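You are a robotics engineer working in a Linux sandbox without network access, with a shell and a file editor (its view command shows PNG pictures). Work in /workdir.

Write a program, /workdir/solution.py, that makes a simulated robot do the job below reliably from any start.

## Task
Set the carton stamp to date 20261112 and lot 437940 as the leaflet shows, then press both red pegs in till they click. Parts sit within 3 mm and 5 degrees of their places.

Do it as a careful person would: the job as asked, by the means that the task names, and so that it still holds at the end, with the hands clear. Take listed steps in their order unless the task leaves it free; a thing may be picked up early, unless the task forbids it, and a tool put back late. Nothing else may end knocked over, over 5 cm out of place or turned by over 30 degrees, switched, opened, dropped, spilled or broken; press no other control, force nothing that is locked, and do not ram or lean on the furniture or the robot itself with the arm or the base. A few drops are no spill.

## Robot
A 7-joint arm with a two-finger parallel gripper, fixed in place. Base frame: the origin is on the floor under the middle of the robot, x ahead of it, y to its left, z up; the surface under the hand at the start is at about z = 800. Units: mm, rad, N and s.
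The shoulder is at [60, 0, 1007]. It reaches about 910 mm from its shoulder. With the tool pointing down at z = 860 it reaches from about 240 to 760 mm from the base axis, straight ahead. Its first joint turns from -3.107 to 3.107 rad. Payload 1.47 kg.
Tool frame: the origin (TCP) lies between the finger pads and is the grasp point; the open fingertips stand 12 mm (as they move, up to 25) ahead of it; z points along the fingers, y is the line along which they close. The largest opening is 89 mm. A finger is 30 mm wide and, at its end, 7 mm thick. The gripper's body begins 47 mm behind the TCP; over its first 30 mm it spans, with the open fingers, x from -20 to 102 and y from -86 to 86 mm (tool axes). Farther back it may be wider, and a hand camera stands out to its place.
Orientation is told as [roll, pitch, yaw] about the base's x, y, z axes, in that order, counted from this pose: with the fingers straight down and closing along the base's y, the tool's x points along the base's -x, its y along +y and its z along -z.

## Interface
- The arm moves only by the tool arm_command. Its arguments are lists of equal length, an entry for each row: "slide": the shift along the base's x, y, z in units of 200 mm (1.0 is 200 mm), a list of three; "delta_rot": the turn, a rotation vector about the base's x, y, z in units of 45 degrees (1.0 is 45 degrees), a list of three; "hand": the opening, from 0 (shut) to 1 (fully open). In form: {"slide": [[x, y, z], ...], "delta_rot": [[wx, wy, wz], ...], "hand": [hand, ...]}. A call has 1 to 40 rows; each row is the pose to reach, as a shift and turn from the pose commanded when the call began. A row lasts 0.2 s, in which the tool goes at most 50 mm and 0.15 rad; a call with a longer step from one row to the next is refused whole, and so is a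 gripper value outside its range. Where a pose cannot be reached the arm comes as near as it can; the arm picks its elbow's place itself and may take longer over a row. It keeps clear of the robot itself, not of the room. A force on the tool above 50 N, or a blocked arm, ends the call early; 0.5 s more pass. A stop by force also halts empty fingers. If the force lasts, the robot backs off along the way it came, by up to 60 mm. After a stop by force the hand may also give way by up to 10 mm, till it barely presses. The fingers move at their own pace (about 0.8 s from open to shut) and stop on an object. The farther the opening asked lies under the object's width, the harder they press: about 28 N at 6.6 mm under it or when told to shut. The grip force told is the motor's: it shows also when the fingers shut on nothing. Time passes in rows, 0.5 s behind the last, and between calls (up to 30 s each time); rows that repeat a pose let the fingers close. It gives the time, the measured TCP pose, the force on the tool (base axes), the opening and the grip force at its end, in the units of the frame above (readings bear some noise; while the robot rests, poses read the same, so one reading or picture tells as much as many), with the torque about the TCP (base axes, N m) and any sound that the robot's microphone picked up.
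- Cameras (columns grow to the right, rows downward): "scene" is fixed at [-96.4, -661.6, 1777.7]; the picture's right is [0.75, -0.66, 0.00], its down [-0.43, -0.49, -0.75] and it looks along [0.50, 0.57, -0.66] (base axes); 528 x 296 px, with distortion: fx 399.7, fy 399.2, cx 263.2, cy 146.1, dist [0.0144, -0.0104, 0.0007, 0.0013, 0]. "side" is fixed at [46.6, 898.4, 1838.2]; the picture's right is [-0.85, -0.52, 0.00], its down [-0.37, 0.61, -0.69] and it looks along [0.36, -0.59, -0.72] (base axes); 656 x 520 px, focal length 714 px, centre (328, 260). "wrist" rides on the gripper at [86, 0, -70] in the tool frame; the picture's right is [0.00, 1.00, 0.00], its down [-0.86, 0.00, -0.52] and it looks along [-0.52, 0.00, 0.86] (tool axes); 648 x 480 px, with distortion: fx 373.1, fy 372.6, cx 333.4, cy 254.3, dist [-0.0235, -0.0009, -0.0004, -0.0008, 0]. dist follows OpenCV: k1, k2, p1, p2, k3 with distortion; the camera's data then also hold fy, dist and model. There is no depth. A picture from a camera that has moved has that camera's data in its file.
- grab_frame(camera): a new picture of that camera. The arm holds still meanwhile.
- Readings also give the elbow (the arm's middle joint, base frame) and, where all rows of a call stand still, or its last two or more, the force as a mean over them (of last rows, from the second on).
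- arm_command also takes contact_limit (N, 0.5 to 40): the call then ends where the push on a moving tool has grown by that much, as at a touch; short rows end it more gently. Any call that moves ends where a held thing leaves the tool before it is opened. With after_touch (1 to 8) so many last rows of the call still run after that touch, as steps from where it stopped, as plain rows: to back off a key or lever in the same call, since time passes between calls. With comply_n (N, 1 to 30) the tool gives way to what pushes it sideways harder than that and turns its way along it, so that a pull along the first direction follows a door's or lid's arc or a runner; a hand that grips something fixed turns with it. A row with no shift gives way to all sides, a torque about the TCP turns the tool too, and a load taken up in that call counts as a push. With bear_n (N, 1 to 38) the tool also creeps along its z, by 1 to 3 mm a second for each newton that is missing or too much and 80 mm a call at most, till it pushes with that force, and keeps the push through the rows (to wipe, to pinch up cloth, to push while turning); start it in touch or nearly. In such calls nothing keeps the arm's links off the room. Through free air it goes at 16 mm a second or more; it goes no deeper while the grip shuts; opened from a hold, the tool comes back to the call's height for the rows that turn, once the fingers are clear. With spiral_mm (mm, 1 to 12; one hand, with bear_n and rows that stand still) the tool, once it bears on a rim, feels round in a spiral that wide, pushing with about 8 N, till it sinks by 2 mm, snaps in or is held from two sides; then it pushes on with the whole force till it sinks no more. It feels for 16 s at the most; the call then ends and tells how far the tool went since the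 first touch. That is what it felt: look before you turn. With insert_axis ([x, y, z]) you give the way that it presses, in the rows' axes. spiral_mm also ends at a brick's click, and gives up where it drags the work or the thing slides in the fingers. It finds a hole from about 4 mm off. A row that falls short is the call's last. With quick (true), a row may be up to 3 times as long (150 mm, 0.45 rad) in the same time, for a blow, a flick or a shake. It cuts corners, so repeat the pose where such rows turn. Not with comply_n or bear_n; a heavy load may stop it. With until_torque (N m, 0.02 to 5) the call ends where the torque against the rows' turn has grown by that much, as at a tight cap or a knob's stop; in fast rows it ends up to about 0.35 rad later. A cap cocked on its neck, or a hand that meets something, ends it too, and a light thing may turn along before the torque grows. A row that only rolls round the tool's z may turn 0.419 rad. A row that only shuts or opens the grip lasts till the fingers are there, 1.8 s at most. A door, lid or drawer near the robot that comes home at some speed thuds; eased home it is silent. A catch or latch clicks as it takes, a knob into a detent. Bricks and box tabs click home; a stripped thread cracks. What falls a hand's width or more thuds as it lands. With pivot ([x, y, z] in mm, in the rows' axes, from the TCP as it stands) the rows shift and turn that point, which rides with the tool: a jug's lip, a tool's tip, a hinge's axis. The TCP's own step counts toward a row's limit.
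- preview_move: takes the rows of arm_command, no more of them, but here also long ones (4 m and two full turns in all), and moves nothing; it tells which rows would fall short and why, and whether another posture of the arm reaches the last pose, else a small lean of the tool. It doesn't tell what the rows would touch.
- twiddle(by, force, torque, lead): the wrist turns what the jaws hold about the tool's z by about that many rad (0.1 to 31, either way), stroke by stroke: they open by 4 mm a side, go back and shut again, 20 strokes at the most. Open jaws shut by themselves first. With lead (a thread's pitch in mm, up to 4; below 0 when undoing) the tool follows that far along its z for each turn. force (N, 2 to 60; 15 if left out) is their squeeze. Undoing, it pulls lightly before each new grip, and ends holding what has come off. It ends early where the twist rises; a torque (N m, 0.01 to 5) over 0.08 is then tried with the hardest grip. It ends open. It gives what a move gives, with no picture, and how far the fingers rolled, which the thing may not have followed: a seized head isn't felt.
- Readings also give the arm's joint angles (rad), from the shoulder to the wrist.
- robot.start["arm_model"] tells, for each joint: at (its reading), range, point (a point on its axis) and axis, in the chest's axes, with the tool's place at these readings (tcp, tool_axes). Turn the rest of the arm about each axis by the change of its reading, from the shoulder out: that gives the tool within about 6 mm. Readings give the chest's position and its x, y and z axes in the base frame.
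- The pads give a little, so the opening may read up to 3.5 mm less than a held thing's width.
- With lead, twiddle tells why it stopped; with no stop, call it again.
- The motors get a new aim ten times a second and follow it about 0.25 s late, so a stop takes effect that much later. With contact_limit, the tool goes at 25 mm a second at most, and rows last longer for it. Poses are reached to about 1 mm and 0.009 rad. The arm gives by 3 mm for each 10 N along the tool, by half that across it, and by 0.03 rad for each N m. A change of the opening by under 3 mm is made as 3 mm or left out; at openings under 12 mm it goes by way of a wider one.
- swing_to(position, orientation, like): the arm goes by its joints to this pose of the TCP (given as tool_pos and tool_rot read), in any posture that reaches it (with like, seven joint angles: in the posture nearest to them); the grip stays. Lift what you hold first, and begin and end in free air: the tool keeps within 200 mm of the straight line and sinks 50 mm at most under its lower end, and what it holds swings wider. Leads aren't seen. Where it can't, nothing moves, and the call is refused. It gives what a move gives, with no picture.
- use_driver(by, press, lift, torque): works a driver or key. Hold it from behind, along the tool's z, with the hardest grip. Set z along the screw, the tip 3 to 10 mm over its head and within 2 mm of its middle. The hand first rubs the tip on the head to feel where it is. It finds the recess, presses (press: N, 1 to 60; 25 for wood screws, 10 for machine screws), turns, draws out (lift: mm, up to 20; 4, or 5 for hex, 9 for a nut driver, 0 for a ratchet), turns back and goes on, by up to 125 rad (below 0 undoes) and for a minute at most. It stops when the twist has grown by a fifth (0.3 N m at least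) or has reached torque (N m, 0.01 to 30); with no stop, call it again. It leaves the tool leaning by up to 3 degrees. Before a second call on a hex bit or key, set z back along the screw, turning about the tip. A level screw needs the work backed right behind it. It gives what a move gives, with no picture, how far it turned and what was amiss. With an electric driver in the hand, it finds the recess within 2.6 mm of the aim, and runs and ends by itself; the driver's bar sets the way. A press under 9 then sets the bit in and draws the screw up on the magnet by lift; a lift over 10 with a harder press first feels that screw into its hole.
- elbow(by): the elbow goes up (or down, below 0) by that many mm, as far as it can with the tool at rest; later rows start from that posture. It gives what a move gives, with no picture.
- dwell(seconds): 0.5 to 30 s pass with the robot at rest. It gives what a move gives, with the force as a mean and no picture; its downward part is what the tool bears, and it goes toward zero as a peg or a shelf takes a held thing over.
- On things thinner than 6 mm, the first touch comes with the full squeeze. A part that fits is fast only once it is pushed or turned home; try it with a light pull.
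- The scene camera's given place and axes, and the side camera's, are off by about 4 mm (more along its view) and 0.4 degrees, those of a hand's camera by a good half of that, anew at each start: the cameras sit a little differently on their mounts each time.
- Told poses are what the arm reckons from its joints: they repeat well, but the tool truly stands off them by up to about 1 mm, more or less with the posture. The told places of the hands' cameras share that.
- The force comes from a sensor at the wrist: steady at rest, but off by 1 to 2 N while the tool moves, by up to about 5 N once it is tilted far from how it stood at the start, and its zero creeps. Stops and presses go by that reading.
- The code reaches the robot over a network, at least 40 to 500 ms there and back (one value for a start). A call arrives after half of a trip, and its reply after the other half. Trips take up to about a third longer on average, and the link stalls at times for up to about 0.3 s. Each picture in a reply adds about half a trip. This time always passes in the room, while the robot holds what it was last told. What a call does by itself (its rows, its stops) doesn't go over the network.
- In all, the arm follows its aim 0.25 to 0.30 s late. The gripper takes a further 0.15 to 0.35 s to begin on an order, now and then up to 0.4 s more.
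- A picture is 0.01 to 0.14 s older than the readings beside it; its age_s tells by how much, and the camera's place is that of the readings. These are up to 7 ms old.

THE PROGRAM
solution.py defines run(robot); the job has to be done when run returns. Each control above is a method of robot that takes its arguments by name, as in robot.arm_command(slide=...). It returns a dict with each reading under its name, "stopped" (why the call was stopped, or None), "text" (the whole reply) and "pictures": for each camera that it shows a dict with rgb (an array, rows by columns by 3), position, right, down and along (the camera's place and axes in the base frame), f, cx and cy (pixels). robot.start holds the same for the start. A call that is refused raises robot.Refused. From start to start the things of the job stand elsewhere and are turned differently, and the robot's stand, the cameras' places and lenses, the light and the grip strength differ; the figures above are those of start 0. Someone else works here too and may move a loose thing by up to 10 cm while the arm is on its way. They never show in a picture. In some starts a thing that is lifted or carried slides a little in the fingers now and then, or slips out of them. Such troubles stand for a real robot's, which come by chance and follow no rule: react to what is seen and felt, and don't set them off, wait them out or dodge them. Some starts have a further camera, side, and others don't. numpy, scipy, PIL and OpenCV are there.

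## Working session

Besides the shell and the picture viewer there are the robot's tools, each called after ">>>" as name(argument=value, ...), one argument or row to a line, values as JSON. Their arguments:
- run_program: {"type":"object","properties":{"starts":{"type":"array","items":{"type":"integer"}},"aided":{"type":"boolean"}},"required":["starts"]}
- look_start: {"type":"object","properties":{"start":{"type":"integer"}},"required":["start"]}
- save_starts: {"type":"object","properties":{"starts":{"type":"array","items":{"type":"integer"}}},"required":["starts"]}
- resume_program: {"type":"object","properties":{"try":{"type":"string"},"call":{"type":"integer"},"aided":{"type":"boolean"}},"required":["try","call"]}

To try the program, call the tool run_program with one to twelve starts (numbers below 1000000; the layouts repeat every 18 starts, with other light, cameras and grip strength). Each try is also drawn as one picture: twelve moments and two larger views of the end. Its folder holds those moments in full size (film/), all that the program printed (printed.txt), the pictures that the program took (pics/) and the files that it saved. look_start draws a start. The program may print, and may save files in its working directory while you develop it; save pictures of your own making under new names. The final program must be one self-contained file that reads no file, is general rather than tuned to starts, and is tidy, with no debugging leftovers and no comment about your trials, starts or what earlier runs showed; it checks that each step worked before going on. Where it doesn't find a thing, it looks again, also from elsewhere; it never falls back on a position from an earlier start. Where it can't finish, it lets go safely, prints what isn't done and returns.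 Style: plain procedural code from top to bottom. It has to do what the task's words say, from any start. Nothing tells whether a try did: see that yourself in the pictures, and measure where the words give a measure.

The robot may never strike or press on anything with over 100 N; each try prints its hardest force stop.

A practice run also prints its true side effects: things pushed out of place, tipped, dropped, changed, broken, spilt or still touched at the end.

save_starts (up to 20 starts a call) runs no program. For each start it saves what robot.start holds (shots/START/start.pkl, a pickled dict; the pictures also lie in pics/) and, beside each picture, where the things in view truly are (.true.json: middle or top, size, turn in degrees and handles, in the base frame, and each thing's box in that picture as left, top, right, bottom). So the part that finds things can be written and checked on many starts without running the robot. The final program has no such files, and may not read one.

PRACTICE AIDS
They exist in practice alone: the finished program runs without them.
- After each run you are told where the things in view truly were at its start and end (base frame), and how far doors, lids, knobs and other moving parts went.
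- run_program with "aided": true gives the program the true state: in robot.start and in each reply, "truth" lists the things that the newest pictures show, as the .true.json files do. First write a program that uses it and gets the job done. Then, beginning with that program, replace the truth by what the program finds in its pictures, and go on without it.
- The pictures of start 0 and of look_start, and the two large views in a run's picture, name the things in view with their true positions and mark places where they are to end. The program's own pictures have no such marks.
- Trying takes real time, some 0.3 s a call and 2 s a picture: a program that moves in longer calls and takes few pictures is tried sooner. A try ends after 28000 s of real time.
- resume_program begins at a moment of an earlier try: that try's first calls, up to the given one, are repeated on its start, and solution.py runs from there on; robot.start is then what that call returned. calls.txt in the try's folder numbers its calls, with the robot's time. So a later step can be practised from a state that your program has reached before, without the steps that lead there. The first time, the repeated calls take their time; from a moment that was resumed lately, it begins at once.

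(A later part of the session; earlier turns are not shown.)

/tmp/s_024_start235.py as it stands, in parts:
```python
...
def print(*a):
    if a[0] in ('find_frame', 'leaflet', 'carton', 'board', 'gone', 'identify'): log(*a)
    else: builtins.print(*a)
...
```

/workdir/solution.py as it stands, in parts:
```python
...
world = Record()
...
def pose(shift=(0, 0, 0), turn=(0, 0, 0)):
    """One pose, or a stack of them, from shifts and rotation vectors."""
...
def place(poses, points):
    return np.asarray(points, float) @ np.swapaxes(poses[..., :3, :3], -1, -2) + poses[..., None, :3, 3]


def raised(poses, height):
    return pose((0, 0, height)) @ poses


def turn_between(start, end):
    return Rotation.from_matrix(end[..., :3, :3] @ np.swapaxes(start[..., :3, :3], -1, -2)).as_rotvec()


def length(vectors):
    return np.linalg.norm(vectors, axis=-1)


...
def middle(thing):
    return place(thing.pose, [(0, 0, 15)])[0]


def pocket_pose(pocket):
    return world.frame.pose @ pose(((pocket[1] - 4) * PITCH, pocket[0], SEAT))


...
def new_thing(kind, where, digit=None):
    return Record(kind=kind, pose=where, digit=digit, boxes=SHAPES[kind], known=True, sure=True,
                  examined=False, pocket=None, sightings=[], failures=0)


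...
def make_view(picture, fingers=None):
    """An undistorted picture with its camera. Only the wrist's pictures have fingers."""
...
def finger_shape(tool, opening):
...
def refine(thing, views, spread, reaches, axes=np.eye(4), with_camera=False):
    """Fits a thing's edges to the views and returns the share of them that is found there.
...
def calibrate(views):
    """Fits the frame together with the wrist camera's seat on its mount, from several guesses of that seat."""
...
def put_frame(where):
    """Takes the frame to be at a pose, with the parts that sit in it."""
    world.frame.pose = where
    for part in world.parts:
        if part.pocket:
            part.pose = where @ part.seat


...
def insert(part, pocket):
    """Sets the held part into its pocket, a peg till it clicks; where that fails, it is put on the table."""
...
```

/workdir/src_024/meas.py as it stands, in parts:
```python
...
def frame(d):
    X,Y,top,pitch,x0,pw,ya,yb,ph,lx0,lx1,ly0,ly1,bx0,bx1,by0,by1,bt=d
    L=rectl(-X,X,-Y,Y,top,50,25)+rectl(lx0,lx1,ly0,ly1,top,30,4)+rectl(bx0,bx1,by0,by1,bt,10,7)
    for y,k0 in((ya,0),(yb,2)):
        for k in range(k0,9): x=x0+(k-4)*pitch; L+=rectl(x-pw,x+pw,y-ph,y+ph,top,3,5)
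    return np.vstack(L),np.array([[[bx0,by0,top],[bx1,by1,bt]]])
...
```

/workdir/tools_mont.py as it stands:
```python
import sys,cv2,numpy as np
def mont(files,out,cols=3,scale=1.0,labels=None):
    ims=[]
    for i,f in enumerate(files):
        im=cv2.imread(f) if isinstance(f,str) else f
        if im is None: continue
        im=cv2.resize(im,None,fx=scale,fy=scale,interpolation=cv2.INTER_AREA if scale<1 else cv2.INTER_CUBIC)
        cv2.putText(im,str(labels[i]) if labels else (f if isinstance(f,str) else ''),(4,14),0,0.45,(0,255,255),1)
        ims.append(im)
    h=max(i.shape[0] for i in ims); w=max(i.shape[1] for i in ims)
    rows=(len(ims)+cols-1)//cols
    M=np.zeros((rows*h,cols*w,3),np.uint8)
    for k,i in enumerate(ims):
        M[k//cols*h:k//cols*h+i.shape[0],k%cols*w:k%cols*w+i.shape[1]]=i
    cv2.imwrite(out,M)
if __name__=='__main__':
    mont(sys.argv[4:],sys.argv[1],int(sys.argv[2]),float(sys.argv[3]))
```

View /workdir/view/c273.png

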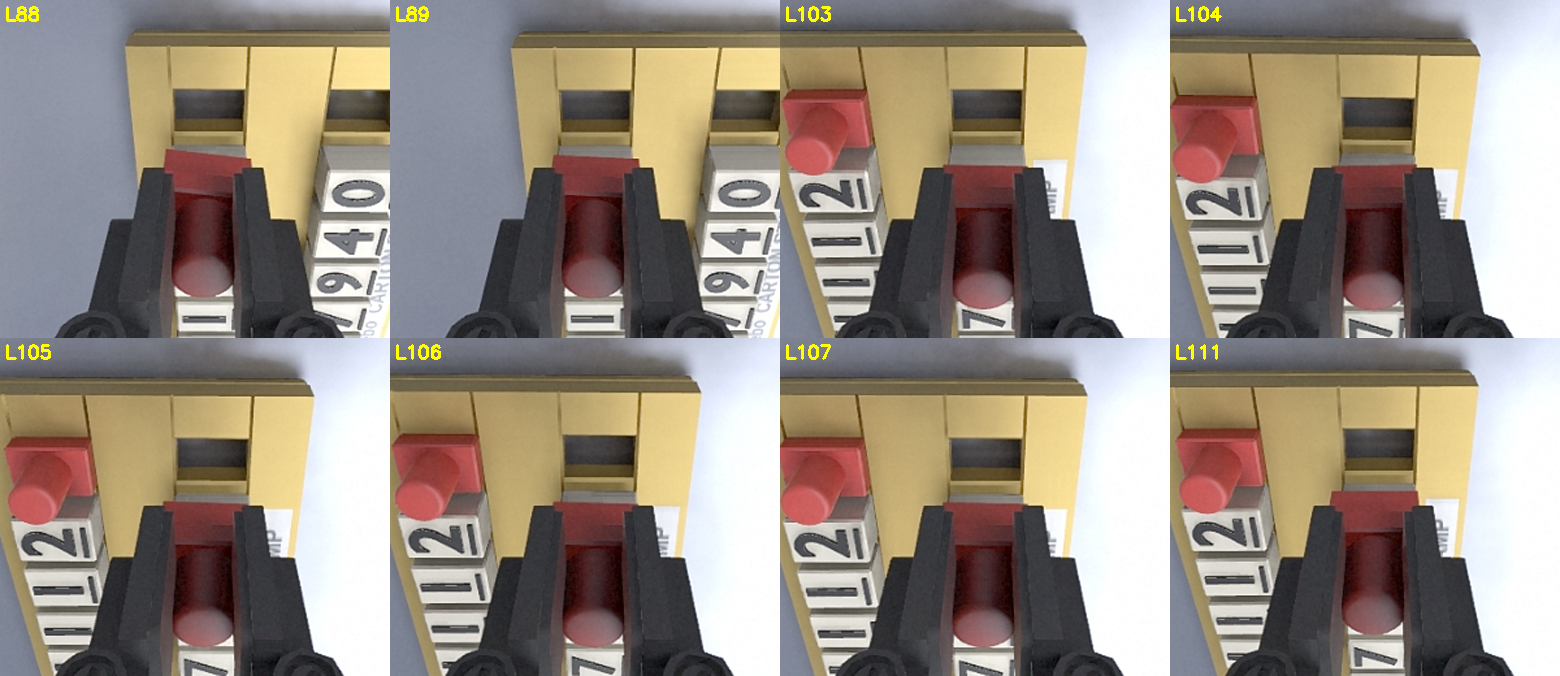

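>>> run_program(
  starts=[282,283,284,285,286,287,288,289,290,291,292,293],
  aided=false,
)

```text
start 282: the program ran to its end; ended at 885 s after 558 calls; force stops 0; side effects: none; picture: runs/030_start282/film.png
truly, at the start (base frame, mm): brass stamp frame middle [763.0, 21.0, 817.0], turned -94.0 degrees; number two type block middle [552.0, -46.0, 815.0], turned -32.0 degrees; number zero type block middle [518.0, 170.0, 815.0], turned 94.0 degrees; number two type block middle [607.0, 454.0, 815.0], turned -34.0 degrees; number six type block middle [601.0, 88.0, 815.0], turned -67.0 degrees; number one type block middle [851.0, 269.0, 815.0], turned -168.0 degrees; number one type block middle [645.0, -42.0, 815.0], turned -137.0 degrees; number one type block middle [654.0, 167.0, 815.0], turned 40.0 degrees; number two type block middle [642.0, 401.0, 810.0], turned -83.0 degrees; number four type block middle [685.0, -317.0, 815.0], turned 109.0 degrees; number three type block middle [730.0, 360.0, 821.0], turned 118.0 degrees; number seven type block middle [770.0, -346.0, 815.0], turned -133.0 degrees; number nine type block middle [602.0, -90.0, 815.0], turned -74.0 degrees; number four type block middle [544.0, -163.0, 815.0], turned -49.0 degrees; number zero type block middle [613.0, 30.0, 815.0], turned 66.0 degrees; red locking peg middle [538.0, 95.0, 810.0], turned 162.0 degrees
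truly, at the end (base frame, mm): brass stamp frame middle [749.0, 21.0, 817.0], turned -95.0 degrees; number two type block middle [788.0, 114.0, 820.0], turned -95.0 degrees; number zero type block middle [717.0, -49.0, 820.0], turned -95.0 degrees; number two type block middle [784.0, 66.0, 820.0], turned -95.0 degrees; number six type block middle [782.0, 42.0, 820.0], turned -95.0 degrees; number one type block middle [775.0, -30.0, 820.0], turned -95.0 degrees; number one type block middle [780.0, 18.0, 820.0], turned -95.0 degrees; number one type block middle [777.0, -6.0, 820.0], turned -95.0 degrees; number two type block middle [773.0, -54.0, 820.0], turned -95.0 degrees; number four type block middle [719.0, -25.0, 820.0], turned -95.0 degrees; number three type block middle [726.0, 47.0, 820.0], turned -95.0 degrees; number seven type block middle [724.0, 23.0, 820.0], turned -95.0 degrees; number nine type block middle [722.0, -1.0, 820.0], turned -95.0 degrees; number four type block middle [728.0, 71.0, 820.0], turned -95.0 degrees; number zero type block middle [786.0, 90.0, 820.0], turned -95.0 degrees; red locking peg middle [771.0, -78.0, 825.0], turned -95.0 degrees
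The stamp is set to date 20261112 and lot 437940, and both pegs have clicked.

start 283: the program ran to its end; ended at 801 s after 472 calls; force stops 0; side effects: none; picture: runs/030_start283/film.png
truly, at the start (base frame, mm): brass stamp frame middle [556.0, 330.0, 817.0], turned -45.0 degrees; number two type block middle [705.0, 314.0, 815.0], turned 115.0 degrees; number zero type block middle [277.0, 331.0, 815.0], turned -97.0 degrees; number two type block middle [442.0, 435.0, 818.0], turned 27.0 degrees; number six type block middle [729.0, 277.0, 815.0], turned 131.0 degrees; number one type block middle [416.0, 207.0, 815.0], turned -21.0 degrees; number one type block middle [429.0, 267.0, 815.0], turned -170.0 degrees; number one type block middle [357.0, 343.0, 815.0], turned -139.0 degrees; number two type block middle [281.0, 646.0, 815.0], turned 18.0 degrees; number four type block middle [547.0, 155.0, 815.0], turned 86.0 degrees; number three type block middle [490.0, 247.0, 815.0], turned 35.0 degrees; number seven type block middle [624.0, -17.0, 815.0], turned -48.0 degrees; number nine type block middle [358.0, 187.0, 815.0], turned -9.0 degrees; number four type block middle [888.0, 207.0, 815.0], turned 164.0 degrees; number zero type block middle [328.0, 485.0, 821.0], turned -137.0 degrees; red locking peg middle [552.0, 554.0, 810.0], turned 169.0 degrees
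truly, at the end (base frame, mm): brass stamp frame middle [557.0, 330.0, 817.0], turned -45.0 degrees; number two type block middle [630.0, 301.0, 820.0], turned -45.0 degrees; number zero type block middle [590.0, 261.0, 820.0], turned -45.0 degrees; number two type block middle [544.0, 386.0, 820.0], turned -45.0 degrees; number six type block middle [561.0, 369.0, 820.0], turned -45.0 degrees; number one type block middle [595.0, 335.0, 820.0], turned -45.0 degrees; number one type block middle [578.0, 352.0, 820.0], turned -45.0 degrees; number one type block middle [612.0, 318.0, 820.0], turned -45.0 degrees; number two type block middle [511.0, 420.0, 820.0], turned -45.0 degrees; number four type block middle [505.0, 347.0, 820.0], turned -45.0 degrees; number three type block middle [522.0, 330.0, 820.0], turned -45.0 degrees; number seven type block middle [539.0, 313.0, 820.0], turned -45.0 degrees; number nine type block middle [556.0, 296.0, 820.0], turned -45.0 degrees; number four type block middle [573.0, 279.0, 820.0], turned -45.0 degrees; number zero type block middle [528.0, 403.0, 820.0], turned -45.0 degrees; red locking peg middle [607.0, 245.0, 825.0], turned 133.0 degrees
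The stamp is set to date 20261112 and lot 437940, and both pegs have clicked.

start 284: the program ran to its end; ended at 834 s after 514 calls; force stops 0; side effects: none; picture: runs/030_start284/film.png
truly, at the start (base frame, mm): brass stamp frame middle [592.0, -2.0, 817.0], turned -86.0 degrees; number two type block middle [635.0, 140.0, 810.0], turned 94.0 degrees; number zero type block middle [641.0, 261.0, 821.0], turned 7.0 degrees; number two type block middle [407.0, 118.0, 815.0], turned -167.0 degrees; number six type block middle [726.0, -146.0, 815.0], turned 163.0 degrees; number one type block middle [464.0, 349.0, 815.0], turned 62.0 degrees; number one type block middle [575.0, 139.0, 810.0], turned -89.0 degrees; number one type block middle [660.0, 389.0, 815.0], turned 154.0 degrees; number two type block middle [475.0, 19.0, 815.0], turned -15.0 degrees; number four type block middle [543.0, -161.0, 815.0], turned -12.0 degrees; number three type block middle [722.0, -57.0, 815.0], turned 84.0 degrees; number seven type block middle [628.0, -412.0, 815.0], turned 174.0 degrees; number nine type block middle [498.0, -102.0, 815.0], turned 179.0 degrees; number four type block middle [334.0, -179.0, 815.0], turned -77.0 degrees; number zero type block middle [703.0, 178.0, 821.0], turned -69.0 degrees; red locking peg middle [483.0, -206.0, 810.0], turned 156.0 degrees
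truly, at the end (base frame, mm): brass stamp frame middle [592.0, -2.0, 817.0], turned -86.0 degrees; number two type block middle [629.0, -71.0, 820.0], turned -86.0 degrees; number zero type block middle [573.0, -75.0, 820.0], turned -86.0 degrees; number two type block middle [619.0, 48.0, 820.0], turned -86.0 degrees; number six type block middle [621.0, 25.0, 820.0], turned -86.0 degrees; number one type block middle [623.0, 0.0, 820.0], turned -86.0 degrees; number one type block middle [627.0, -47.0, 820.0], turned -86.0 degrees; number one type block middle [625.0, -24.0, 820.0], turned -86.0 degrees; number two type block middle [616.0, 96.0, 820.0], turned -86.0 degrees; number four type block middle [564.0, 44.0, 820.0], turned -85.0 degrees; number three type block middle [566.0, 20.0, 820.0], turned -86.0 degrees; number seven type block middle [567.0, -4.0, 820.0], turned -86.0 degrees; number nine type block middle [569.0, -28.0, 820.0], turned -85.0 degrees; number four type block middle [571.0, -52.0, 820.0], turned -86.0 degrees; number zero type block middle [618.0, 72.0, 820.0], turned -86.0 degrees; red locking peg middle [575.0, -99.0, 826.0], turned -86.0 degrees
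The stamp is set to date 20261112 and lot 437940, and both pegs have clicked.

start 285: the program ran to its end; ended at 652 s after 418 calls; force stops 0; side effects: none; picture: runs/030_start285/film.png
truly, at the start (base frame, mm): brass stamp frame middle [579.0, 20.0, 817.0], turned -97.0 degrees; number two type block middle [377.0, 168.0, 815.0], turned 72.0 degrees; number zero type block middle [578.0, 229.0, 821.0], turned -22.0 degrees; number two type block middle [548.0, 354.0, 815.0], turned 48.0 degrees; number six type block middle [647.0, -147.0, 815.0], turned -63.0 degrees; number one type block middle [397.0, 292.0, 815.0], turned 151.0 degrees; number one type block middle [633.0, 396.0, 815.0], turned 91.0 degrees; number one type block middle [686.0, 82.0, 815.0], turned 33.0 degrees; number two type block middle [701.0, 27.0, 815.0], turned -136.0 degrees; number four type block middle [511.0, -395.0, 815.0], turned 61.0 degrees; number three type block middle [764.0, 325.0, 815.0], turned 18.0 degrees; number seven type block middle [541.0, -144.0, 815.0], turned 41.0 degrees; number nine type block middle [445.0, -211.0, 815.0], turned -25.0 degrees; number four type block middle [435.0, -265.0, 815.0], turned -30.0 degrees; number zero type block middle [509.0, 269.0, 815.0], turned -138.0 degrees; red locking peg middle [425.0, -14.0, 810.0], turned 178.0 degrees
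truly, at the end (base frame, mm): brass stamp frame middle [579.0, 20.0, 817.0], turned -97.0 degrees; number two type block middle [615.0, 64.0, 820.0], turned -97.0 degrees; number zero type block middle [618.0, 87.0, 820.0], turned -96.0 degrees; number two type block middle [601.0, -56.0, 820.0], turned -97.0 degrees; number six type block middle [612.0, 40.0, 820.0], turned -97.0 degrees; number one type block middle [606.0, -7.0, 820.0], turned -97.0 degrees; number one type block middle [604.0, -32.0, 820.0], turned -97.0 degrees; number one type block middle [609.0, 16.0, 820.0], turned -96.0 degrees; number two type block middle [620.0, 111.0, 820.0], turned -97.0 degrees; number four type block middle [548.0, -25.0, 820.0], turned -97.0 degrees; number three type block middle [557.0, 46.0, 820.0], turned -97.0 degrees; number seven type block middle [554.0, 23.0, 820.0], turned -97.0 degrees; number nine type block middle [551.0, -2.0, 820.0], turned -97.0 degrees; number four type block middle [559.0, 70.0, 820.0], turned -97.0 degrees; number zero type block middle [545.0, -49.0, 820.0], turned -97.0 degrees; red locking peg middle [543.0, -73.0, 825.0], turned -97.0 degrees
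The stamp is set to date 20261112 and lot 437940, and both pegs have clicked.

start 286: the program ran to its end; ended at 697 s after 405 calls; force stops 1, the hardest at 50 N; side effects: none; picture: runs/030_start286/film.png
truly, at the start (base frame, mm): brass stamp frame middle [627.0, -60.0, 817.0], turned -90.0 degrees; number two type block middle [683.0, 238.0, 821.0], turned 111.0 degrees; number zero type block middle [728.0, -52.0, 815.0], turned 165.0 degrees; number two type block middle [451.0, 87.0, 815.0], turned -167.0 degrees; number six type block middle [460.0, 12.0, 815.0], turned -74.0 degrees; number one type block middle [575.0, 330.0, 815.0], turned 83.0 degrees; number one type block middle [745.0, 62.0, 815.0], turned -41.0 degrees; number one type block middle [518.0, 66.0, 815.0], turned 8.0 degrees; number two type block middle [539.0, -64.0, 815.0], turned -38.0 degrees; number four type block middle [651.0, -445.0, 815.0], turned 33.0 degrees; number three type block middle [779.0, 268.0, 815.0], turned -124.0 degrees; number seven type block middle [496.0, -124.0, 815.0], turned 173.0 degrees; number nine type block middle [736.0, -212.0, 815.0], turned 78.0 degrees; number four type block middle [591.0, -212.0, 815.0], turned -112.0 degrees; number zero type block middle [754.0, 180.0, 815.0], turned -83.0 degrees; red locking peg middle [530.0, -191.0, 810.0], turned -116.0 degrees
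truly, at the end (base frame, mm): brass stamp frame middle [627.0, -60.0, 817.0], turned -90.0 degrees; number two type block middle [658.0, -132.0, 820.0], turned -90.0 degrees; number zero type block middle [658.0, 12.0, 820.0], turned -90.0 degrees; number two type block middle [658.0, -12.0, 820.0], turned -90.0 degrees; number six type block middle [658.0, -36.0, 820.0], turned -90.0 degrees; number one type block middle [658.0, -108.0, 820.0], turned -90.0 degrees; number one type block middle [658.0, -84.0, 820.0], turned -89.0 degrees; number one type block middle [658.0, -60.0, 820.0], turned -90.0 degrees; number two type block middle [658.0, 37.0, 820.0], turned -90.0 degrees; number four type block middle [602.0, -108.0, 820.0], turned -90.0 degrees; number three type block middle [602.0, -36.0, 820.0], turned -90.0 degrees; number seven type block middle [602.0, -60.0, 820.0], turned -90.0 degrees; number nine type block middle [602.0, -84.0, 820.0], turned -89.0 degrees; number four type block middle [602.0, -12.0, 820.0], turned -90.0 degrees; number zero type block middle [602.0, -132.0, 820.0], turned -90.0 degrees; red locking peg middle [602.0, -156.0, 825.0], turned -89.0 degrees
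The stamp is set to date 20261112 and lot 437940, and both pegs have clicked.

start 287: the program ran to its end; ended at 689 s after 438 calls; force stops 0; side effects: none; picture: runs/030_start287/film.png
truly, at the start (base frame, mm): brass stamp frame middle [380.0, 365.0, 817.0], turned 31.0 degrees; number two type block middle [413.0, 614.0, 815.0], turned 61.0 degrees; number zero type block middle [264.0, 699.0, 821.0], turned -128.0 degrees; number two type block middle [175.0, 620.0, 821.0], turned 120.0 degrees; number six type block middle [620.0, 119.0, 815.0], turned -139.0 degrees; number one type block middle [201.0, 780.0, 815.0], turned -78.0 degrees; number one type block middle [356.0, 514.0, 815.0], turned 108.0 degrees; number one type block middle [285.0, 815.0, 815.0], turned 0.0 degrees; number two type block middle [379.0, 588.0, 815.0], turned 58.0 degrees; number four type block middle [427.0, 149.0, 815.0], turned -140.0 degrees; number three type block middle [551.0, 473.0, 815.0], turned 43.0 degrees; number seven type block middle [506.0, 211.0, 815.0], turned -131.0 degrees; number nine type block middle [641.0, 202.0, 815.0], turned 57.0 degrees; number four type block middle [535.0, 71.0, 815.0], turned 86.0 degrees; number zero type block middle [173.0, 438.0, 815.0], turned 26.0 degrees; red locking peg middle [100.0, 477.0, 810.0], turned -118.0 degrees
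truly, at the end (base frame, mm): brass stamp frame middle [380.0, 365.0, 817.0], turned 31.0 degrees; number two type block middle [323.0, 367.0, 820.0], turned 31.0 degrees; number zero type block middle [454.0, 380.0, 820.0], turned 31.0 degrees; number two type block middle [426.0, 428.0, 820.0], turned 31.0 degrees; number six type block middle [343.0, 379.0, 820.0], turned 29.0 degrees; number one type block middle [385.0, 404.0, 820.0], turned 31.0 degrees; number one type block middle [364.0, 392.0, 820.0], turned 31.0 degrees; number one type block middle [406.0, 416.0, 820.0], turned 31.0 degrees; number two type block middle [281.0, 342.0, 820.0], turned 31.0 degrees; number four type block middle [434.0, 368.0, 820.0], turned 30.0 degrees; number three type block middle [372.0, 331.0, 820.0], turned 31.0 degrees; number seven type block middle [393.0, 344.0, 820.0], turned 31.0 degrees; number nine type block middle [413.0, 356.0, 820.0], turned 31.0 degrees; number four type block middle [352.0, 319.0, 820.0], turned 30.0 degrees; number zero type block middle [302.0, 355.0, 820.0], turned 31.0 degrees; red locking peg middle [475.0, 393.0, 825.0], turned 30.0 degrees
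The stamp is set to date 20261112 and lot 437940, and both pegs have clicked.

start 288: the program ran to its end; ended at 705 s after 438 calls; force stops 1, the hardest at 50 N; side effects: none; picture: runs/030_start288/film.png
truly, at the start (base frame, mm): brass stamp frame middle [627.0, 40.0, 817.0], turned -90.0 degrees; number two type block middle [761.0, 261.0, 815.0], turned 150.0 degrees; number zero type block middle [570.0, 471.0, 815.0], turned -156.0 degrees; number two type block middle [719.0, 455.0, 815.0], turned 165.0 degrees; number six type block middle [487.0, -70.0, 815.0], turned -88.0 degrees; number one type block middle [761.0, 91.0, 815.0], turned 175.0 degrees; number one type block middle [490.0, 149.0, 815.0], turned -5.0 degrees; number one type block middle [719.0, 127.0, 815.0], turned 171.0 degrees; number two type block middle [391.0, 99.0, 815.0], turned 159.0 degrees; number four type block middle [427.0, -76.0, 815.0], turned 10.0 degrees; number three type block middle [426.0, 27.0, 815.0], turned -67.0 degrees; number seven type block middle [455.0, -269.0, 815.0], turned 6.0 degrees; number nine type block middle [500.0, -222.0, 815.0], turned 113.0 degrees; number four type block middle [537.0, -6.0, 815.0], turned -9.0 degrees; number zero type block middle [671.0, 408.0, 815.0], turned 165.0 degrees; red locking peg middle [470.0, 316.0, 810.0], turned -130.0 degrees
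truly, at the end (base frame, mm): brass stamp frame middle [627.0, 40.0, 817.0], turned -90.0 degrees; number two type block middle [658.0, 88.0, 820.0], turned -90.0 degrees; number zero type block middle [602.0, -32.0, 820.0], turned -90.0 degrees; number two type block middle [658.0, -32.0, 820.0], turned -90.0 degrees; number six type block middle [658.0, 64.0, 820.0], turned -90.0 degrees; number one type block middle [658.0, 16.0, 820.0], turned -90.0 degrees; number one type block middle [658.0, -8.0, 820.0], turned -90.0 degrees; number one type block middle [658.0, 40.0, 820.0], turned -90.0 degrees; number two type block middle [658.0, 136.0, 820.0], turned -90.0 degrees; number four type block middle [602.0, -8.0, 820.0], turned -90.0 degrees; number three type block middle [602.0, 64.0, 820.0], turned -90.0 degrees; number seven type block middle [602.0, 40.0, 820.0], turned -90.0 degrees; number nine type block middle [602.0, 16.0, 820.0], turned -90.0 degrees; number four type block middle [602.0, 88.0, 820.0], turned -90.0 degrees; number zero type block middle [658.0, 112.0, 820.0], turned -90.0 degrees; red locking peg middle [602.0, -56.0, 825.0], turned -92.0 degrees
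The stamp is set to date 20261112 and lot 437940, and both pegs have clicked.

start 289: the program ran to its end; ended at 736 s after 464 calls; force stops 1, the hardest at 50 N; side effects: none; picture: runs/030_start289/film.png
truly, at the start (base frame, mm): brass stamp frame middle [673.0, 10.0, 817.0], turned 86.0 degrees; number two type block middle [544.0, 119.0, 815.0], turned -2.0 degrees; number zero type block middle [447.0, 223.0, 815.0], turned 35.0 degrees; number two type block middle [549.0, 400.0, 815.0], turned -60.0 degrees; number six type block middle [681.0, -360.0, 815.0], turned 73.0 degrees; number one type block middle [558.0, 177.0, 815.0], turned 98.0 degrees; number one type block middle [471.0, 91.0, 815.0], turned 176.0 degrees; number one type block middle [690.0, 403.0, 815.0], turned 143.0 degrees; number two type block middle [823.0, 336.0, 815.0], turned 13.0 degrees; number four type block middle [572.0, -11.0, 815.0], turned -39.0 degrees; number three type block middle [510.0, 286.0, 815.0], turned -30.0 degrees; number seven type block middle [476.0, -145.0, 815.0], turned -21.0 degrees; number nine type block middle [570.0, 45.0, 815.0], turned 143.0 degrees; number four type block middle [497.0, 17.0, 815.0], turned 103.0 degrees; number zero type block middle [618.0, 253.0, 821.0], turned 86.0 degrees; red locking peg middle [402.0, 124.0, 810.0], turned -60.0 degrees
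truly, at the end (base frame, mm): brass stamp frame middle [673.0, 10.0, 817.0], turned 86.0 degrees; number two type block middle [636.0, -84.0, 820.0], turned 88.0 degrees; number zero type block middle [703.0, 80.0, 820.0], turned 86.0 degrees; number two type block middle [639.0, -36.0, 820.0], turned 86.0 degrees; number six type block middle [640.0, -11.0, 820.0], turned 86.0 degrees; number one type block middle [642.0, 12.0, 820.0], turned 86.0 degrees; number one type block middle [644.0, 36.0, 820.0], turned 86.0 degrees; number one type block middle [645.0, 60.0, 820.0], turned 87.0 degrees; number two type block middle [647.0, 84.0, 820.0], turned 86.0 degrees; number four type block middle [695.0, -39.0, 820.0], turned 86.0 degrees; number three type block middle [697.0, -15.0, 820.0], turned 86.0 degrees; number seven type block middle [698.0, 8.0, 820.0], turned 86.0 degrees; number nine type block middle [700.0, 32.0, 820.0], turned 85.0 degrees; number four type block middle [701.0, 56.0, 820.0], turned 86.0 degrees; number zero type block middle [637.0, -60.0, 820.0], turned 85.0 degrees; red locking peg middle [649.0, 108.0, 825.0], turned 85.0 degrees
The stamp is set to date 20261112 and lot 437940, and both pegs have clicked.

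start 290: the program ran to its end; ended at 953 s after 535 calls; force stops 1, the hardest at 50 N; side effects: none; picture: runs/030_start290/film.png
truly, at the start (base frame, mm): brass stamp frame middle [526.0, -59.0, 817.0], turned 3.0 degrees; number two type block middle [688.0, 133.0, 815.0], turned -147.0 degrees; number zero type block middle [597.0, 55.0, 815.0], turned -132.0 degrees; number two type block middle [352.0, 162.0, 815.0], turned 64.0 degrees; number six type block middle [495.0, -299.0, 815.0], turned 108.0 degrees; number one type block middle [729.0, 404.0, 815.0], turned -59.0 degrees; number one type block middle [594.0, 109.0, 815.0], turned -151.0 degrees; number one type block middle [686.0, 471.0, 815.0], turned 147.0 degrees; number two type block middle [576.0, 435.0, 815.0], turned -178.0 degrees; number four type block middle [644.0, -232.0, 821.0], turned -172.0 degrees; number three type block middle [522.0, 201.0, 815.0], turned 9.0 degrees; number seven type block middle [438.0, -193.0, 815.0], turned 75.0 degrees; number nine type block middle [717.0, -99.0, 815.0], turned 10.0 degrees; number four type block middle [664.0, 60.0, 815.0], turned -145.0 degrees; number zero type block middle [510.0, 89.0, 815.0], turned 158.0 degrees; red locking peg middle [414.0, 283.0, 810.0], turned 71.0 degrees
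truly, at the end (base frame, mm): brass stamp frame middle [526.0, -59.0, 817.0], turned 3.0 degrees; number two type block middle [428.0, -33.0, 820.0], turned 3.0 degrees; number zero type block middle [452.0, -32.0, 820.0], turned 3.0 degrees; number two type block middle [476.0, -31.0, 820.0], turned 3.0 degrees; number six type block middle [500.0, -29.0, 820.0], turned 3.0 degrees; number one type block middle [572.0, -25.0, 820.0], turned 3.0 degrees; number one type block middle [525.0, -28.0, 820.0], turned 2.0 degrees; number one type block middle [549.0, -27.0, 820.0], turned 3.0 degrees; number two type block middle [596.0, -24.0, 820.0], turned 3.0 degrees; number four type block middle [575.0, -81.0, 820.0], turned 3.0 degrees; number three type block middle [504.0, -85.0, 820.0], turned 3.0 degrees; number seven type block middle [527.0, -84.0, 820.0], turned 3.0 degrees; number nine type block middle [551.0, -83.0, 820.0], turned 3.0 degrees; number four type block middle [479.0, -87.0, 820.0], turned 3.0 degrees; number zero type block middle [599.0, -80.0, 820.0], turned 3.0 degrees; red locking peg middle [623.0, -79.0, 825.0], turned -177.0 degrees
The stamp is set to date 20261112 and lot 437940, and both pegs have clicked.

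start 291: the program ran to its end; ended at 639 s after 416 calls; force stops 1, the hardest at 50 N; side effects: none; picture: runs/030_start291/film.png
truly, at the start (base frame, mm): brass stamp frame middle [637.0, 116.0, 817.0], turned -88.0 degrees; number two type block middle [734.0, 4.0, 815.0], turned 19.0 degrees; number zero type block middle [610.0, 479.0, 815.0], turned 11.0 degrees; number two type block middle [354.0, 292.0, 815.0], turned -91.0 degrees; number six type block middle [519.0, -139.0, 815.0], turned 79.0 degrees; number one type block middle [762.0, 140.0, 815.0], turned -103.0 degrees; number one type block middle [485.0, 219.0, 815.0], turned -6.0 degrees; number one type block middle [492.0, 78.0, 815.0], turned -52.0 degrees; number two type block middle [765.0, 194.0, 815.0], turned 120.0 degrees; number four type block middle [715.0, -217.0, 821.0], turned 66.0 degrees; number three type block middle [483.0, 328.0, 815.0], turned -34.0 degrees; number seven type block middle [422.0, -175.0, 815.0], turned 85.0 degrees; number nine type block middle [590.0, -64.0, 815.0], turned -89.0 degrees; number four type block middle [524.0, -19.0, 815.0], turned 41.0 degrees; number zero type block middle [790.0, 407.0, 815.0], turned 41.0 degrees; red locking peg middle [449.0, -13.0, 810.0], turned -6.0 degrees
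truly, at the end (base frame, mm): brass stamp frame middle [637.0, 116.0, 817.0], turned -88.0 degrees; number two type block middle [666.0, 212.0, 820.0], turned -89.0 degrees; number zero type block middle [615.0, 43.0, 820.0], turned -88.0 degrees; number two type block middle [670.0, 45.0, 820.0], turned -88.0 degrees; number six type block middle [668.0, 140.0, 820.0], turned -88.0 degrees; number one type block middle [668.0, 117.0, 820.0], turned -88.0 degrees; number one type block middle [670.0, 68.0, 820.0], turned -88.0 degrees; number one type block middle [669.0, 92.0, 820.0], turned -88.0 degrees; number two type block middle [667.0, 165.0, 820.0], turned -88.0 degrees; number four type block middle [614.0, 67.0, 820.0], turned -88.0 degrees; number three type block middle [612.0, 139.0, 820.0], turned -89.0 degrees; number seven type block middle [612.0, 115.0, 820.0], turned -89.0 degrees; number nine type block middle [613.0, 91.0, 820.0], turned -88.0 degrees; number four type block middle [611.0, 163.0, 820.0], turned -88.0 degrees; number zero type block middle [666.0, 188.0, 820.0], turned -88.0 degrees; red locking peg middle [615.0, 19.0, 825.0], turned -88.0 degrees
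The stamp is set to date 20261112 and lot 437940, and both pegs have clicked.

start 292: the program ran to its end; ended at 714 s after 427 calls; force stops 0; side effects: none; picture: runs/030_start292/film.png
truly, at the start (base frame, mm): brass stamp frame middle [370.0, 43.0, 817.0], turned -90.0 degrees; number two type block middle [683.0, 278.0, 815.0], turned 77.0 degrees; number zero type block middle [666.0, 125.0, 815.0], turned -10.0 degrees; number two type block middle [504.0, 275.0, 815.0], turned 0.0 degrees; number six type block middle [658.0, -31.0, 815.0], turned 26.0 degrees; number one type block middle [503.0, 207.0, 822.0], turned 40.0 degrees; number one type block middle [690.0, -131.0, 815.0], turned -163.0 degrees; number one type block middle [601.0, -39.0, 815.0], turned -131.0 degrees; number two type block middle [736.0, -82.0, 815.0], turned -154.0 degrees; number four type block middle [542.0, -24.0, 815.0], turned -153.0 degrees; number three type block middle [699.0, 344.0, 815.0], turned 99.0 degrees; number seven type block middle [684.0, -82.0, 815.0], turned -148.0 degrees; number nine type block middle [481.0, -127.0, 815.0], turned -11.0 degrees; number four type block middle [577.0, -161.0, 815.0], turned -43.0 degrees; number zero type block middle [739.0, 150.0, 815.0], turned 88.0 degrees; red locking peg middle [704.0, 24.0, 810.0], turned 87.0 degrees
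truly, at the end (base frame, mm): brass stamp frame middle [370.0, 43.0, 817.0], turned -90.0 degrees; number two type block middle [401.0, -29.0, 820.0], turned -88.0 degrees; number zero type block middle [401.0, 115.0, 820.0], turned -90.0 degrees; number two type block middle [401.0, 139.0, 820.0], turned -90.0 degrees; number six type block middle [401.0, 67.0, 820.0], turned -90.0 degrees; number one type block middle [402.0, 43.0, 820.0], turned -90.0 degrees; number one type block middle [401.0, -5.0, 820.0], turned -90.0 degrees; number one type block middle [401.0, 19.0, 820.0], turned -90.0 degrees; number two type block middle [401.0, 91.0, 820.0], turned -90.0 degrees; number four type block middle [345.0, 91.0, 820.0], turned -90.0 degrees; number three type block middle [345.0, 67.0, 820.0], turned -90.0 degrees; number seven type block middle [345.0, 43.0, 820.0], turned -90.0 degrees; number nine type block middle [345.0, 19.0, 820.0], turned -90.0 degrees; number four type block middle [346.0, -5.0, 820.0], turned -90.0 degrees; number zero type block middle [345.0, -29.0, 820.0], turned -90.0 degrees; red locking peg middle [402.0, -53.0, 825.0], turned -92.0 degrees
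The stamp is set to date 20261112 and lot 437940, and both pegs have clicked.

start 293: the program ran to its end; ended at 725 s after 411 calls; force stops 0; side effects: none; picture: runs/030_start293/film.png
truly, at the start (base frame, mm): brass stamp frame middle [609.0, -88.0, 817.0], turned -96.0 degrees; number two type block middle [824.0, 277.0, 815.0], turned -169.0 degrees; number zero type block middle [737.0, 200.0, 815.0], turned 60.0 degrees; number two type block middle [491.0, 5.0, 815.0], turned 97.0 degrees; number six type block middle [578.0, -411.0, 815.0], turned -79.0 degrees; number one type block middle [719.0, -153.0, 815.0], turned -58.0 degrees; number one type block middle [458.0, 73.0, 815.0], turned -1.0 degrees; number one type block middle [638.0, 362.0, 815.0], turned 54.0 degrees; number two type block middle [585.0, 335.0, 815.0], turned 54.0 degrees; number four type block middle [782.0, -332.0, 815.0], turned -134.0 degrees; number three type block middle [396.0, -142.0, 815.0], turned 101.0 degrees; number seven type block middle [431.0, -370.0, 815.0], turned -104.0 degrees; number nine type block middle [453.0, -444.0, 815.0], turned 145.0 degrees; number four type block middle [630.0, -435.0, 815.0], turned 117.0 degrees; number zero type block middle [600.0, 187.0, 821.0], turned 173.0 degrees; red locking peg middle [430.0, 278.0, 810.0], turned -21.0 degrees
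truly, at the end (base frame, mm): brass stamp frame middle [609.0, -88.0, 817.0], turned -96.0 degrees; number two type block middle [645.0, -44.0, 820.0], turned -97.0 degrees; number zero type block middle [576.0, -157.0, 820.0], turned -97.0 degrees; number two type block middle [650.0, 4.0, 820.0], turned -96.0 degrees; number six type block middle [642.0, -68.0, 820.0], turned -96.0 degrees; number one type block middle [640.0, -92.0, 820.0], turned -97.0 degrees; number one type block middle [637.0, -115.0, 820.0], turned -96.0 degrees; number one type block middle [634.0, -140.0, 820.0], turned -97.0 degrees; number two type block middle [632.0, -164.0, 820.0], turned -96.0 degrees; number four type block middle [578.0, -133.0, 820.0], turned -96.0 degrees; number three type block middle [587.0, -61.0, 820.0], turned -96.0 degrees; number seven type block middle [584.0, -85.0, 820.0], turned -96.0 degrees; number nine type block middle [581.0, -109.0, 820.0], turned -96.0 degrees; number four type block middle [589.0, -37.0, 820.0], turned -97.0 degrees; number zero type block middle [647.0, -20.0, 820.0], turned -96.0 degrees; red locking peg middle [573.0, -181.0, 825.0], turned -97.0 degrees
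The stamp is set to date 20261112 and lot 437940, and both pegs have clicked.
```

```bash
cd /workdir && cat > /tmp/pegs.py <<'E'
import glob,json,sys,re,cv2,numpy as np
sys.path.insert(0,'/workdir'); sys.dont_write_bytecode=True
import solution as S
from solution import world,pose
from tools_mont import mont
from multiprocessing import Pool
F={270:(627,40,-90),271:(673,10,86),272:(526,-59,3),273:(634,115,-90),274:(371,43,-90),275:(609,-88,-96),276:(623,251,-41),277:(581,11,-88),278:(628,114,-89),279:(565,316,-43),280:(683,59,-2),281:(613,66,-90),
282:(749,21,-95),283:(557,330,-45),284:(592,-2,-86),285:(579,20,-97),286:(627,-60,-90),287:(380,365,31),288:(627,40,-90),289:(673,10,86),290:(526,-59,3),291:(637,116,-88),292:(370,43,-90),293:(609,-88,-96)}
def pics(s):
    d=glob.glob(f'/workdir/runs/0[23][09]_start{s}')[0]
    return d,sorted(glob.glob(d+'/pics/*wrist.png'),key=lambda f:int(f.split('/')[-1].split('_')[0]))
def load(f):
    j=json.load(open(f[:-3]+'json')); j['rgb']=cv2.imread(f)[...,::-1]; return S.make_view(j)
def one(s):
    d,p=pics(s)
    vars(world).update(held=None,leaflet=None,furniture=[],parts=[],camera_error=np.eye(4),edges={})
    mount=pose((86,0,-70)); mount[:3,:3]=S.Rotation.from_matrix(np.array([[0,1,0],[-.86,0,-.52],[-.52,0,.86]]).T).as_matrix()
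    views=[load(f) for f in p[-3:]]
    for v in views: v.fingers=S.finger_shape(v.pose@np.linalg.inv(mount),26)
    x,y,a=F[s]; world.frame=S.new_thing('frame',pose((x,y,800),(0,0,np.radians(a))))
    keys=[((S.DATE_ROW,i),g) for i,g in enumerate(S.DATE)]+[((S.LOT_ROW,i+2),g) for i,g in enumerate(S.LOT)]+[((S.DATE_ROW,8),None),((S.LOT_ROW,8),None)]
    for k,g in keys:
        t=S.new_thing('block' if g else 'peg',S.pocket_pose(k),g); t.pocket=k; t.seat=np.linalg.inv(world.frame.pose)@t.pose; world.parts.append(t)
    S.calibrate(views); S.put_frame(world.frame.pose)
    out=f'{s}'
    for t in world.parts[-2:]:
        fits=[]
        for z in (0,2.5,5):
            t.pose=S.raised(S.pocket_pose(t.pocket),z)
            sh=S.refine(t,views,(1,1,2,.03,.03,.05),(5,4,3,2,1.5)); fits.append((sh,t.pose))
        sh,t.pose=max(fits,key=lambda f:f[0])
        o=S.place(np.linalg.inv(S.pocket_pose(t.pocket)),[S.middle(t)])[0]-(0,0,15)
        out+=f'  | side {S.length(o[:2]):.1f} up {o[2]:+.1f} turn {np.degrees(S.length(S.turn_between(t.pose,world.frame.pose))):.1f} fit {sh:.2f}'
    return out
if __name__=='__main__':
    print('\n'.join(Pool(4).map(one,F)))
    for s in range(282,294):
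        d,p=pics(s)
        calls=[l.split() for l in open(d+'/calls.txt') if l.strip()]
        seq=''.join({'arm_command':'a','swing_to':'s','grab_frame':'g'}.get(c[-1],'o') for c in calls)
        print(s,len(p),[f"{seq[:m.start()].count('g')}+{m.group().count('g')}" for m in re.finditer(r'(a?sa?g){3,}',seq)])
    mont([pics(s)[1][-1] for s in range(282,294)],'/workdir/view/ends.png',4,0.6,[str(s) for s in range(282,294)])
E
python3 /tmp/pegs.py
```

```text
270  | side 0.4 up -0.4 turn 1.5 fit 0.72  | side 0.5 up -0.7 turn 1.1 fit 0.79
271  | side 0.3 up +0.0 turn 1.0 fit 0.82  | side 0.3 up -0.0 turn 1.1 fit 0.80
272  | side 0.2 up -0.2 turn 1.0 fit 0.89  | side 0.3 up -0.3 turn 0.7 fit 0.83
273  | side 0.6 up -1.1 turn 0.6 fit 0.88  | side 0.4 up -1.2 turn 0.2 fit 0.83
274  | side 0.6 up -0.5 turn 1.5 fit 0.81  | side 0.3 up -0.4 turn 1.0 fit 0.77
275  | side 0.7 up -0.4 turn 0.5 fit 0.72  | side 0.5 up -0.4 turn 0.9 fit 0.80
276  | side 0.4 up -0.1 turn 1.7 fit 0.77  | side 0.4 up -0.4 turn 1.0 fit 0.76
277  | side 0.4 up -0.3 turn 0.9 fit 0.78  | side 0.6 up -0.6 turn 1.1 fit 0.73
278  | side 0.3 up -0.5 turn 1.6 fit 0.77  | side 0.6 up -0.8 turn 0.8 fit 0.76
279  | side 0.2 up -0.3 turn 0.6 fit 0.83  | side 0.3 up -0.4 turn 0.4 fit 0.80
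280  | side 0.3 up -0.8 turn 1.0 fit 0.85  | side 0.4 up -0.9 turn 1.1 fit 0.77
281  | side 0.4 up -0.2 turn 0.5 fit 0.79  | side 0.2 up -0.4 turn 1.4 fit 0.78
282  | side 0.5 up -0.2 turn 1.0 fit 0.88  | side 0.5 up -0.1 turn 1.5 fit 0.85
283  | side 0.5 up -0.5 turn 0.7 fit 0.75  | side 0.3 up -0.5 turn 0.4 fit 0.80
284  | side 0.3 up -0.1 turn 0.6 fit 0.85  | side 0.6 up +0.3 turn 1.3 fit 0.76
285  | side 0.3 up -0.6 turn 0.6 fit 0.67  | side 0.3 up -0.4 turn 0.7 fit 0.79
286  | side 0.6 up -0.0 turn 1.0 fit 0.76  | side 0.4 up -0.3 turn 1.6 fit 0.77
287  | side 0.4 up -0.5 turn 0.7 fit 0.87  | side 0.5 up -0.4 turn 1.0 fit 0.84
288  | side 0.2 up -0.8 turn 0.6 fit 0.78  | side 0.8 up -1.3 turn 1.1 fit 0.76
289  | side 0.2 up +0.1 turn 0.9 fit 0.82  | side 0.2 up +0.4 turn 0.8 fit 0.83
290  | side 0.0 up -0.5 turn 0.2 fit 0.89  | side 0.2 up -0.6 turn 0.4 fit 0.81
291  | side 0.2 up -0.9 turn 0.4 fit 0.78  | side 0.4 up -1.3 turn 1.5 fit 0.80
292  | side 0.6 up -0.9 turn 0.9 fit 0.83  | side 0.2 up -0.7 turn 1.3 fit 0.85
293  | side 0.3 up -0.3 turn 0.7 fit 0.75  | side 0.4 up -0.4 turn 0.9 fit 0.79
282 134 ['0+14', '14+3', '50+5', '82+5', '98+8', '115+5', '128+5']
283 120 ['0+14', '16+6', '54+4', '61+5', '85+8', '102+5', '116+3']
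284 136 ['0+14', '37+5', '47+5', '55+5', '65+5', '89+5', '101+8', '118+5', '132+3']
285 104 ['0+14', '69+8', '86+5', '100+3']
286 101 ['0+14', '69+8', '83+5', '97+3']
287 107 ['0+14', '75+8', '89+5', '103+3']
288 113 ['0+14', '69+8', '86+5', '98+8', '109+3']
289 109 ['0+14', '21+5', '46+3', '80+8', '94+4', '105+3']
290 135 ['0+14', '19+4', '32+4', '51+4', '58+5', '100+8', '117+5', '131+3']
291 104 ['0+14', '69+8', '86+5', '100+3']
292 102 ['0+14', '34+4', '73+8', '87+5', '98+3']
293 101 ['0+14', '72+8', '86+5', '97+3']
```

View /workdir/view/ends.png

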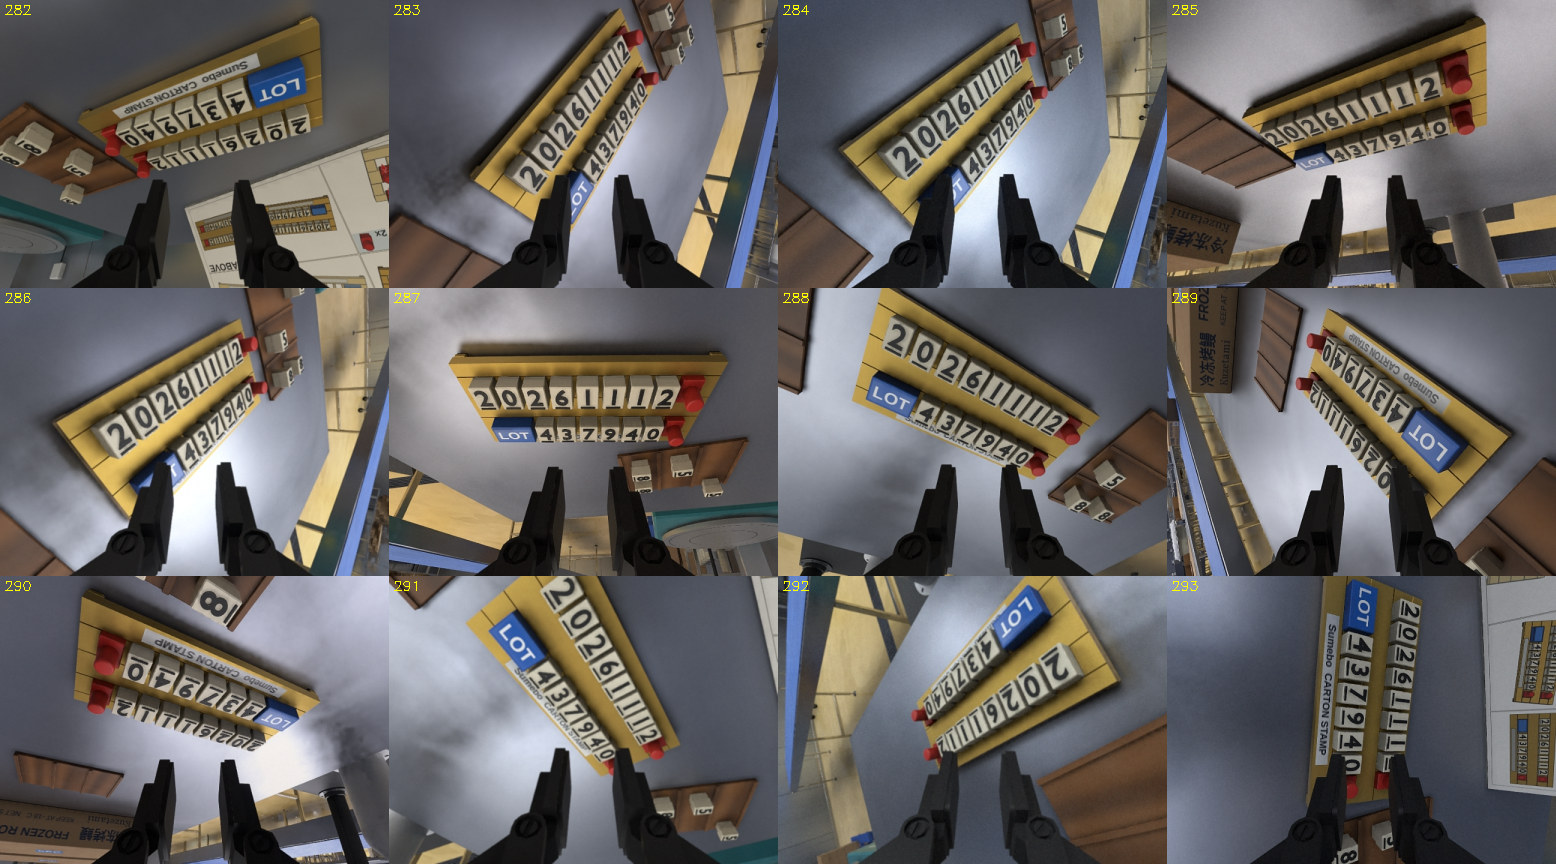

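```bash
cd /workdir && cat > /tmp/ev.py <<'E'
import glob,sys
sys.path.insert(0,'/workdir'); sys.dont_write_bytecode=True
from tools_mont import mont
def pics(s):
    d=glob.glob(f'/workdir/runs/0[23][09]_start{s}')[0]
    return sorted(glob.glob(d+'/pics/*wrist.png'),key=lambda f:int(f.split('/')[-1].split('_')[0]))
for name,ev in (('ea',[(288,98),(289,46),(290,19),(290,32),(290,51),(290,58),(292,34),(282,82)]),('eb',[(283,16),(283,54),(283,61),(284,37),(284,47),(284,55),(284,65),(284,89),(275,23),(278,41)])):
    fs,ls=[],[]
    for s,i in ev:
        p=pics(s)
        for k in range(i-2,i+8): fs.append(p[k]); ls.append(f'{s}:{k}')
    mont(fs,f'/workdir/view/{name}.png',10,0.25,ls)
E
python3 /tmp/ev.py; cmp solution.py runs/030_start293/solution.py && cmp solution.py runs/029_start270/solution.py && echo same; grep -n -E "open\(|truth|pickle|#D|import os" solution.py
```

```text
same
```

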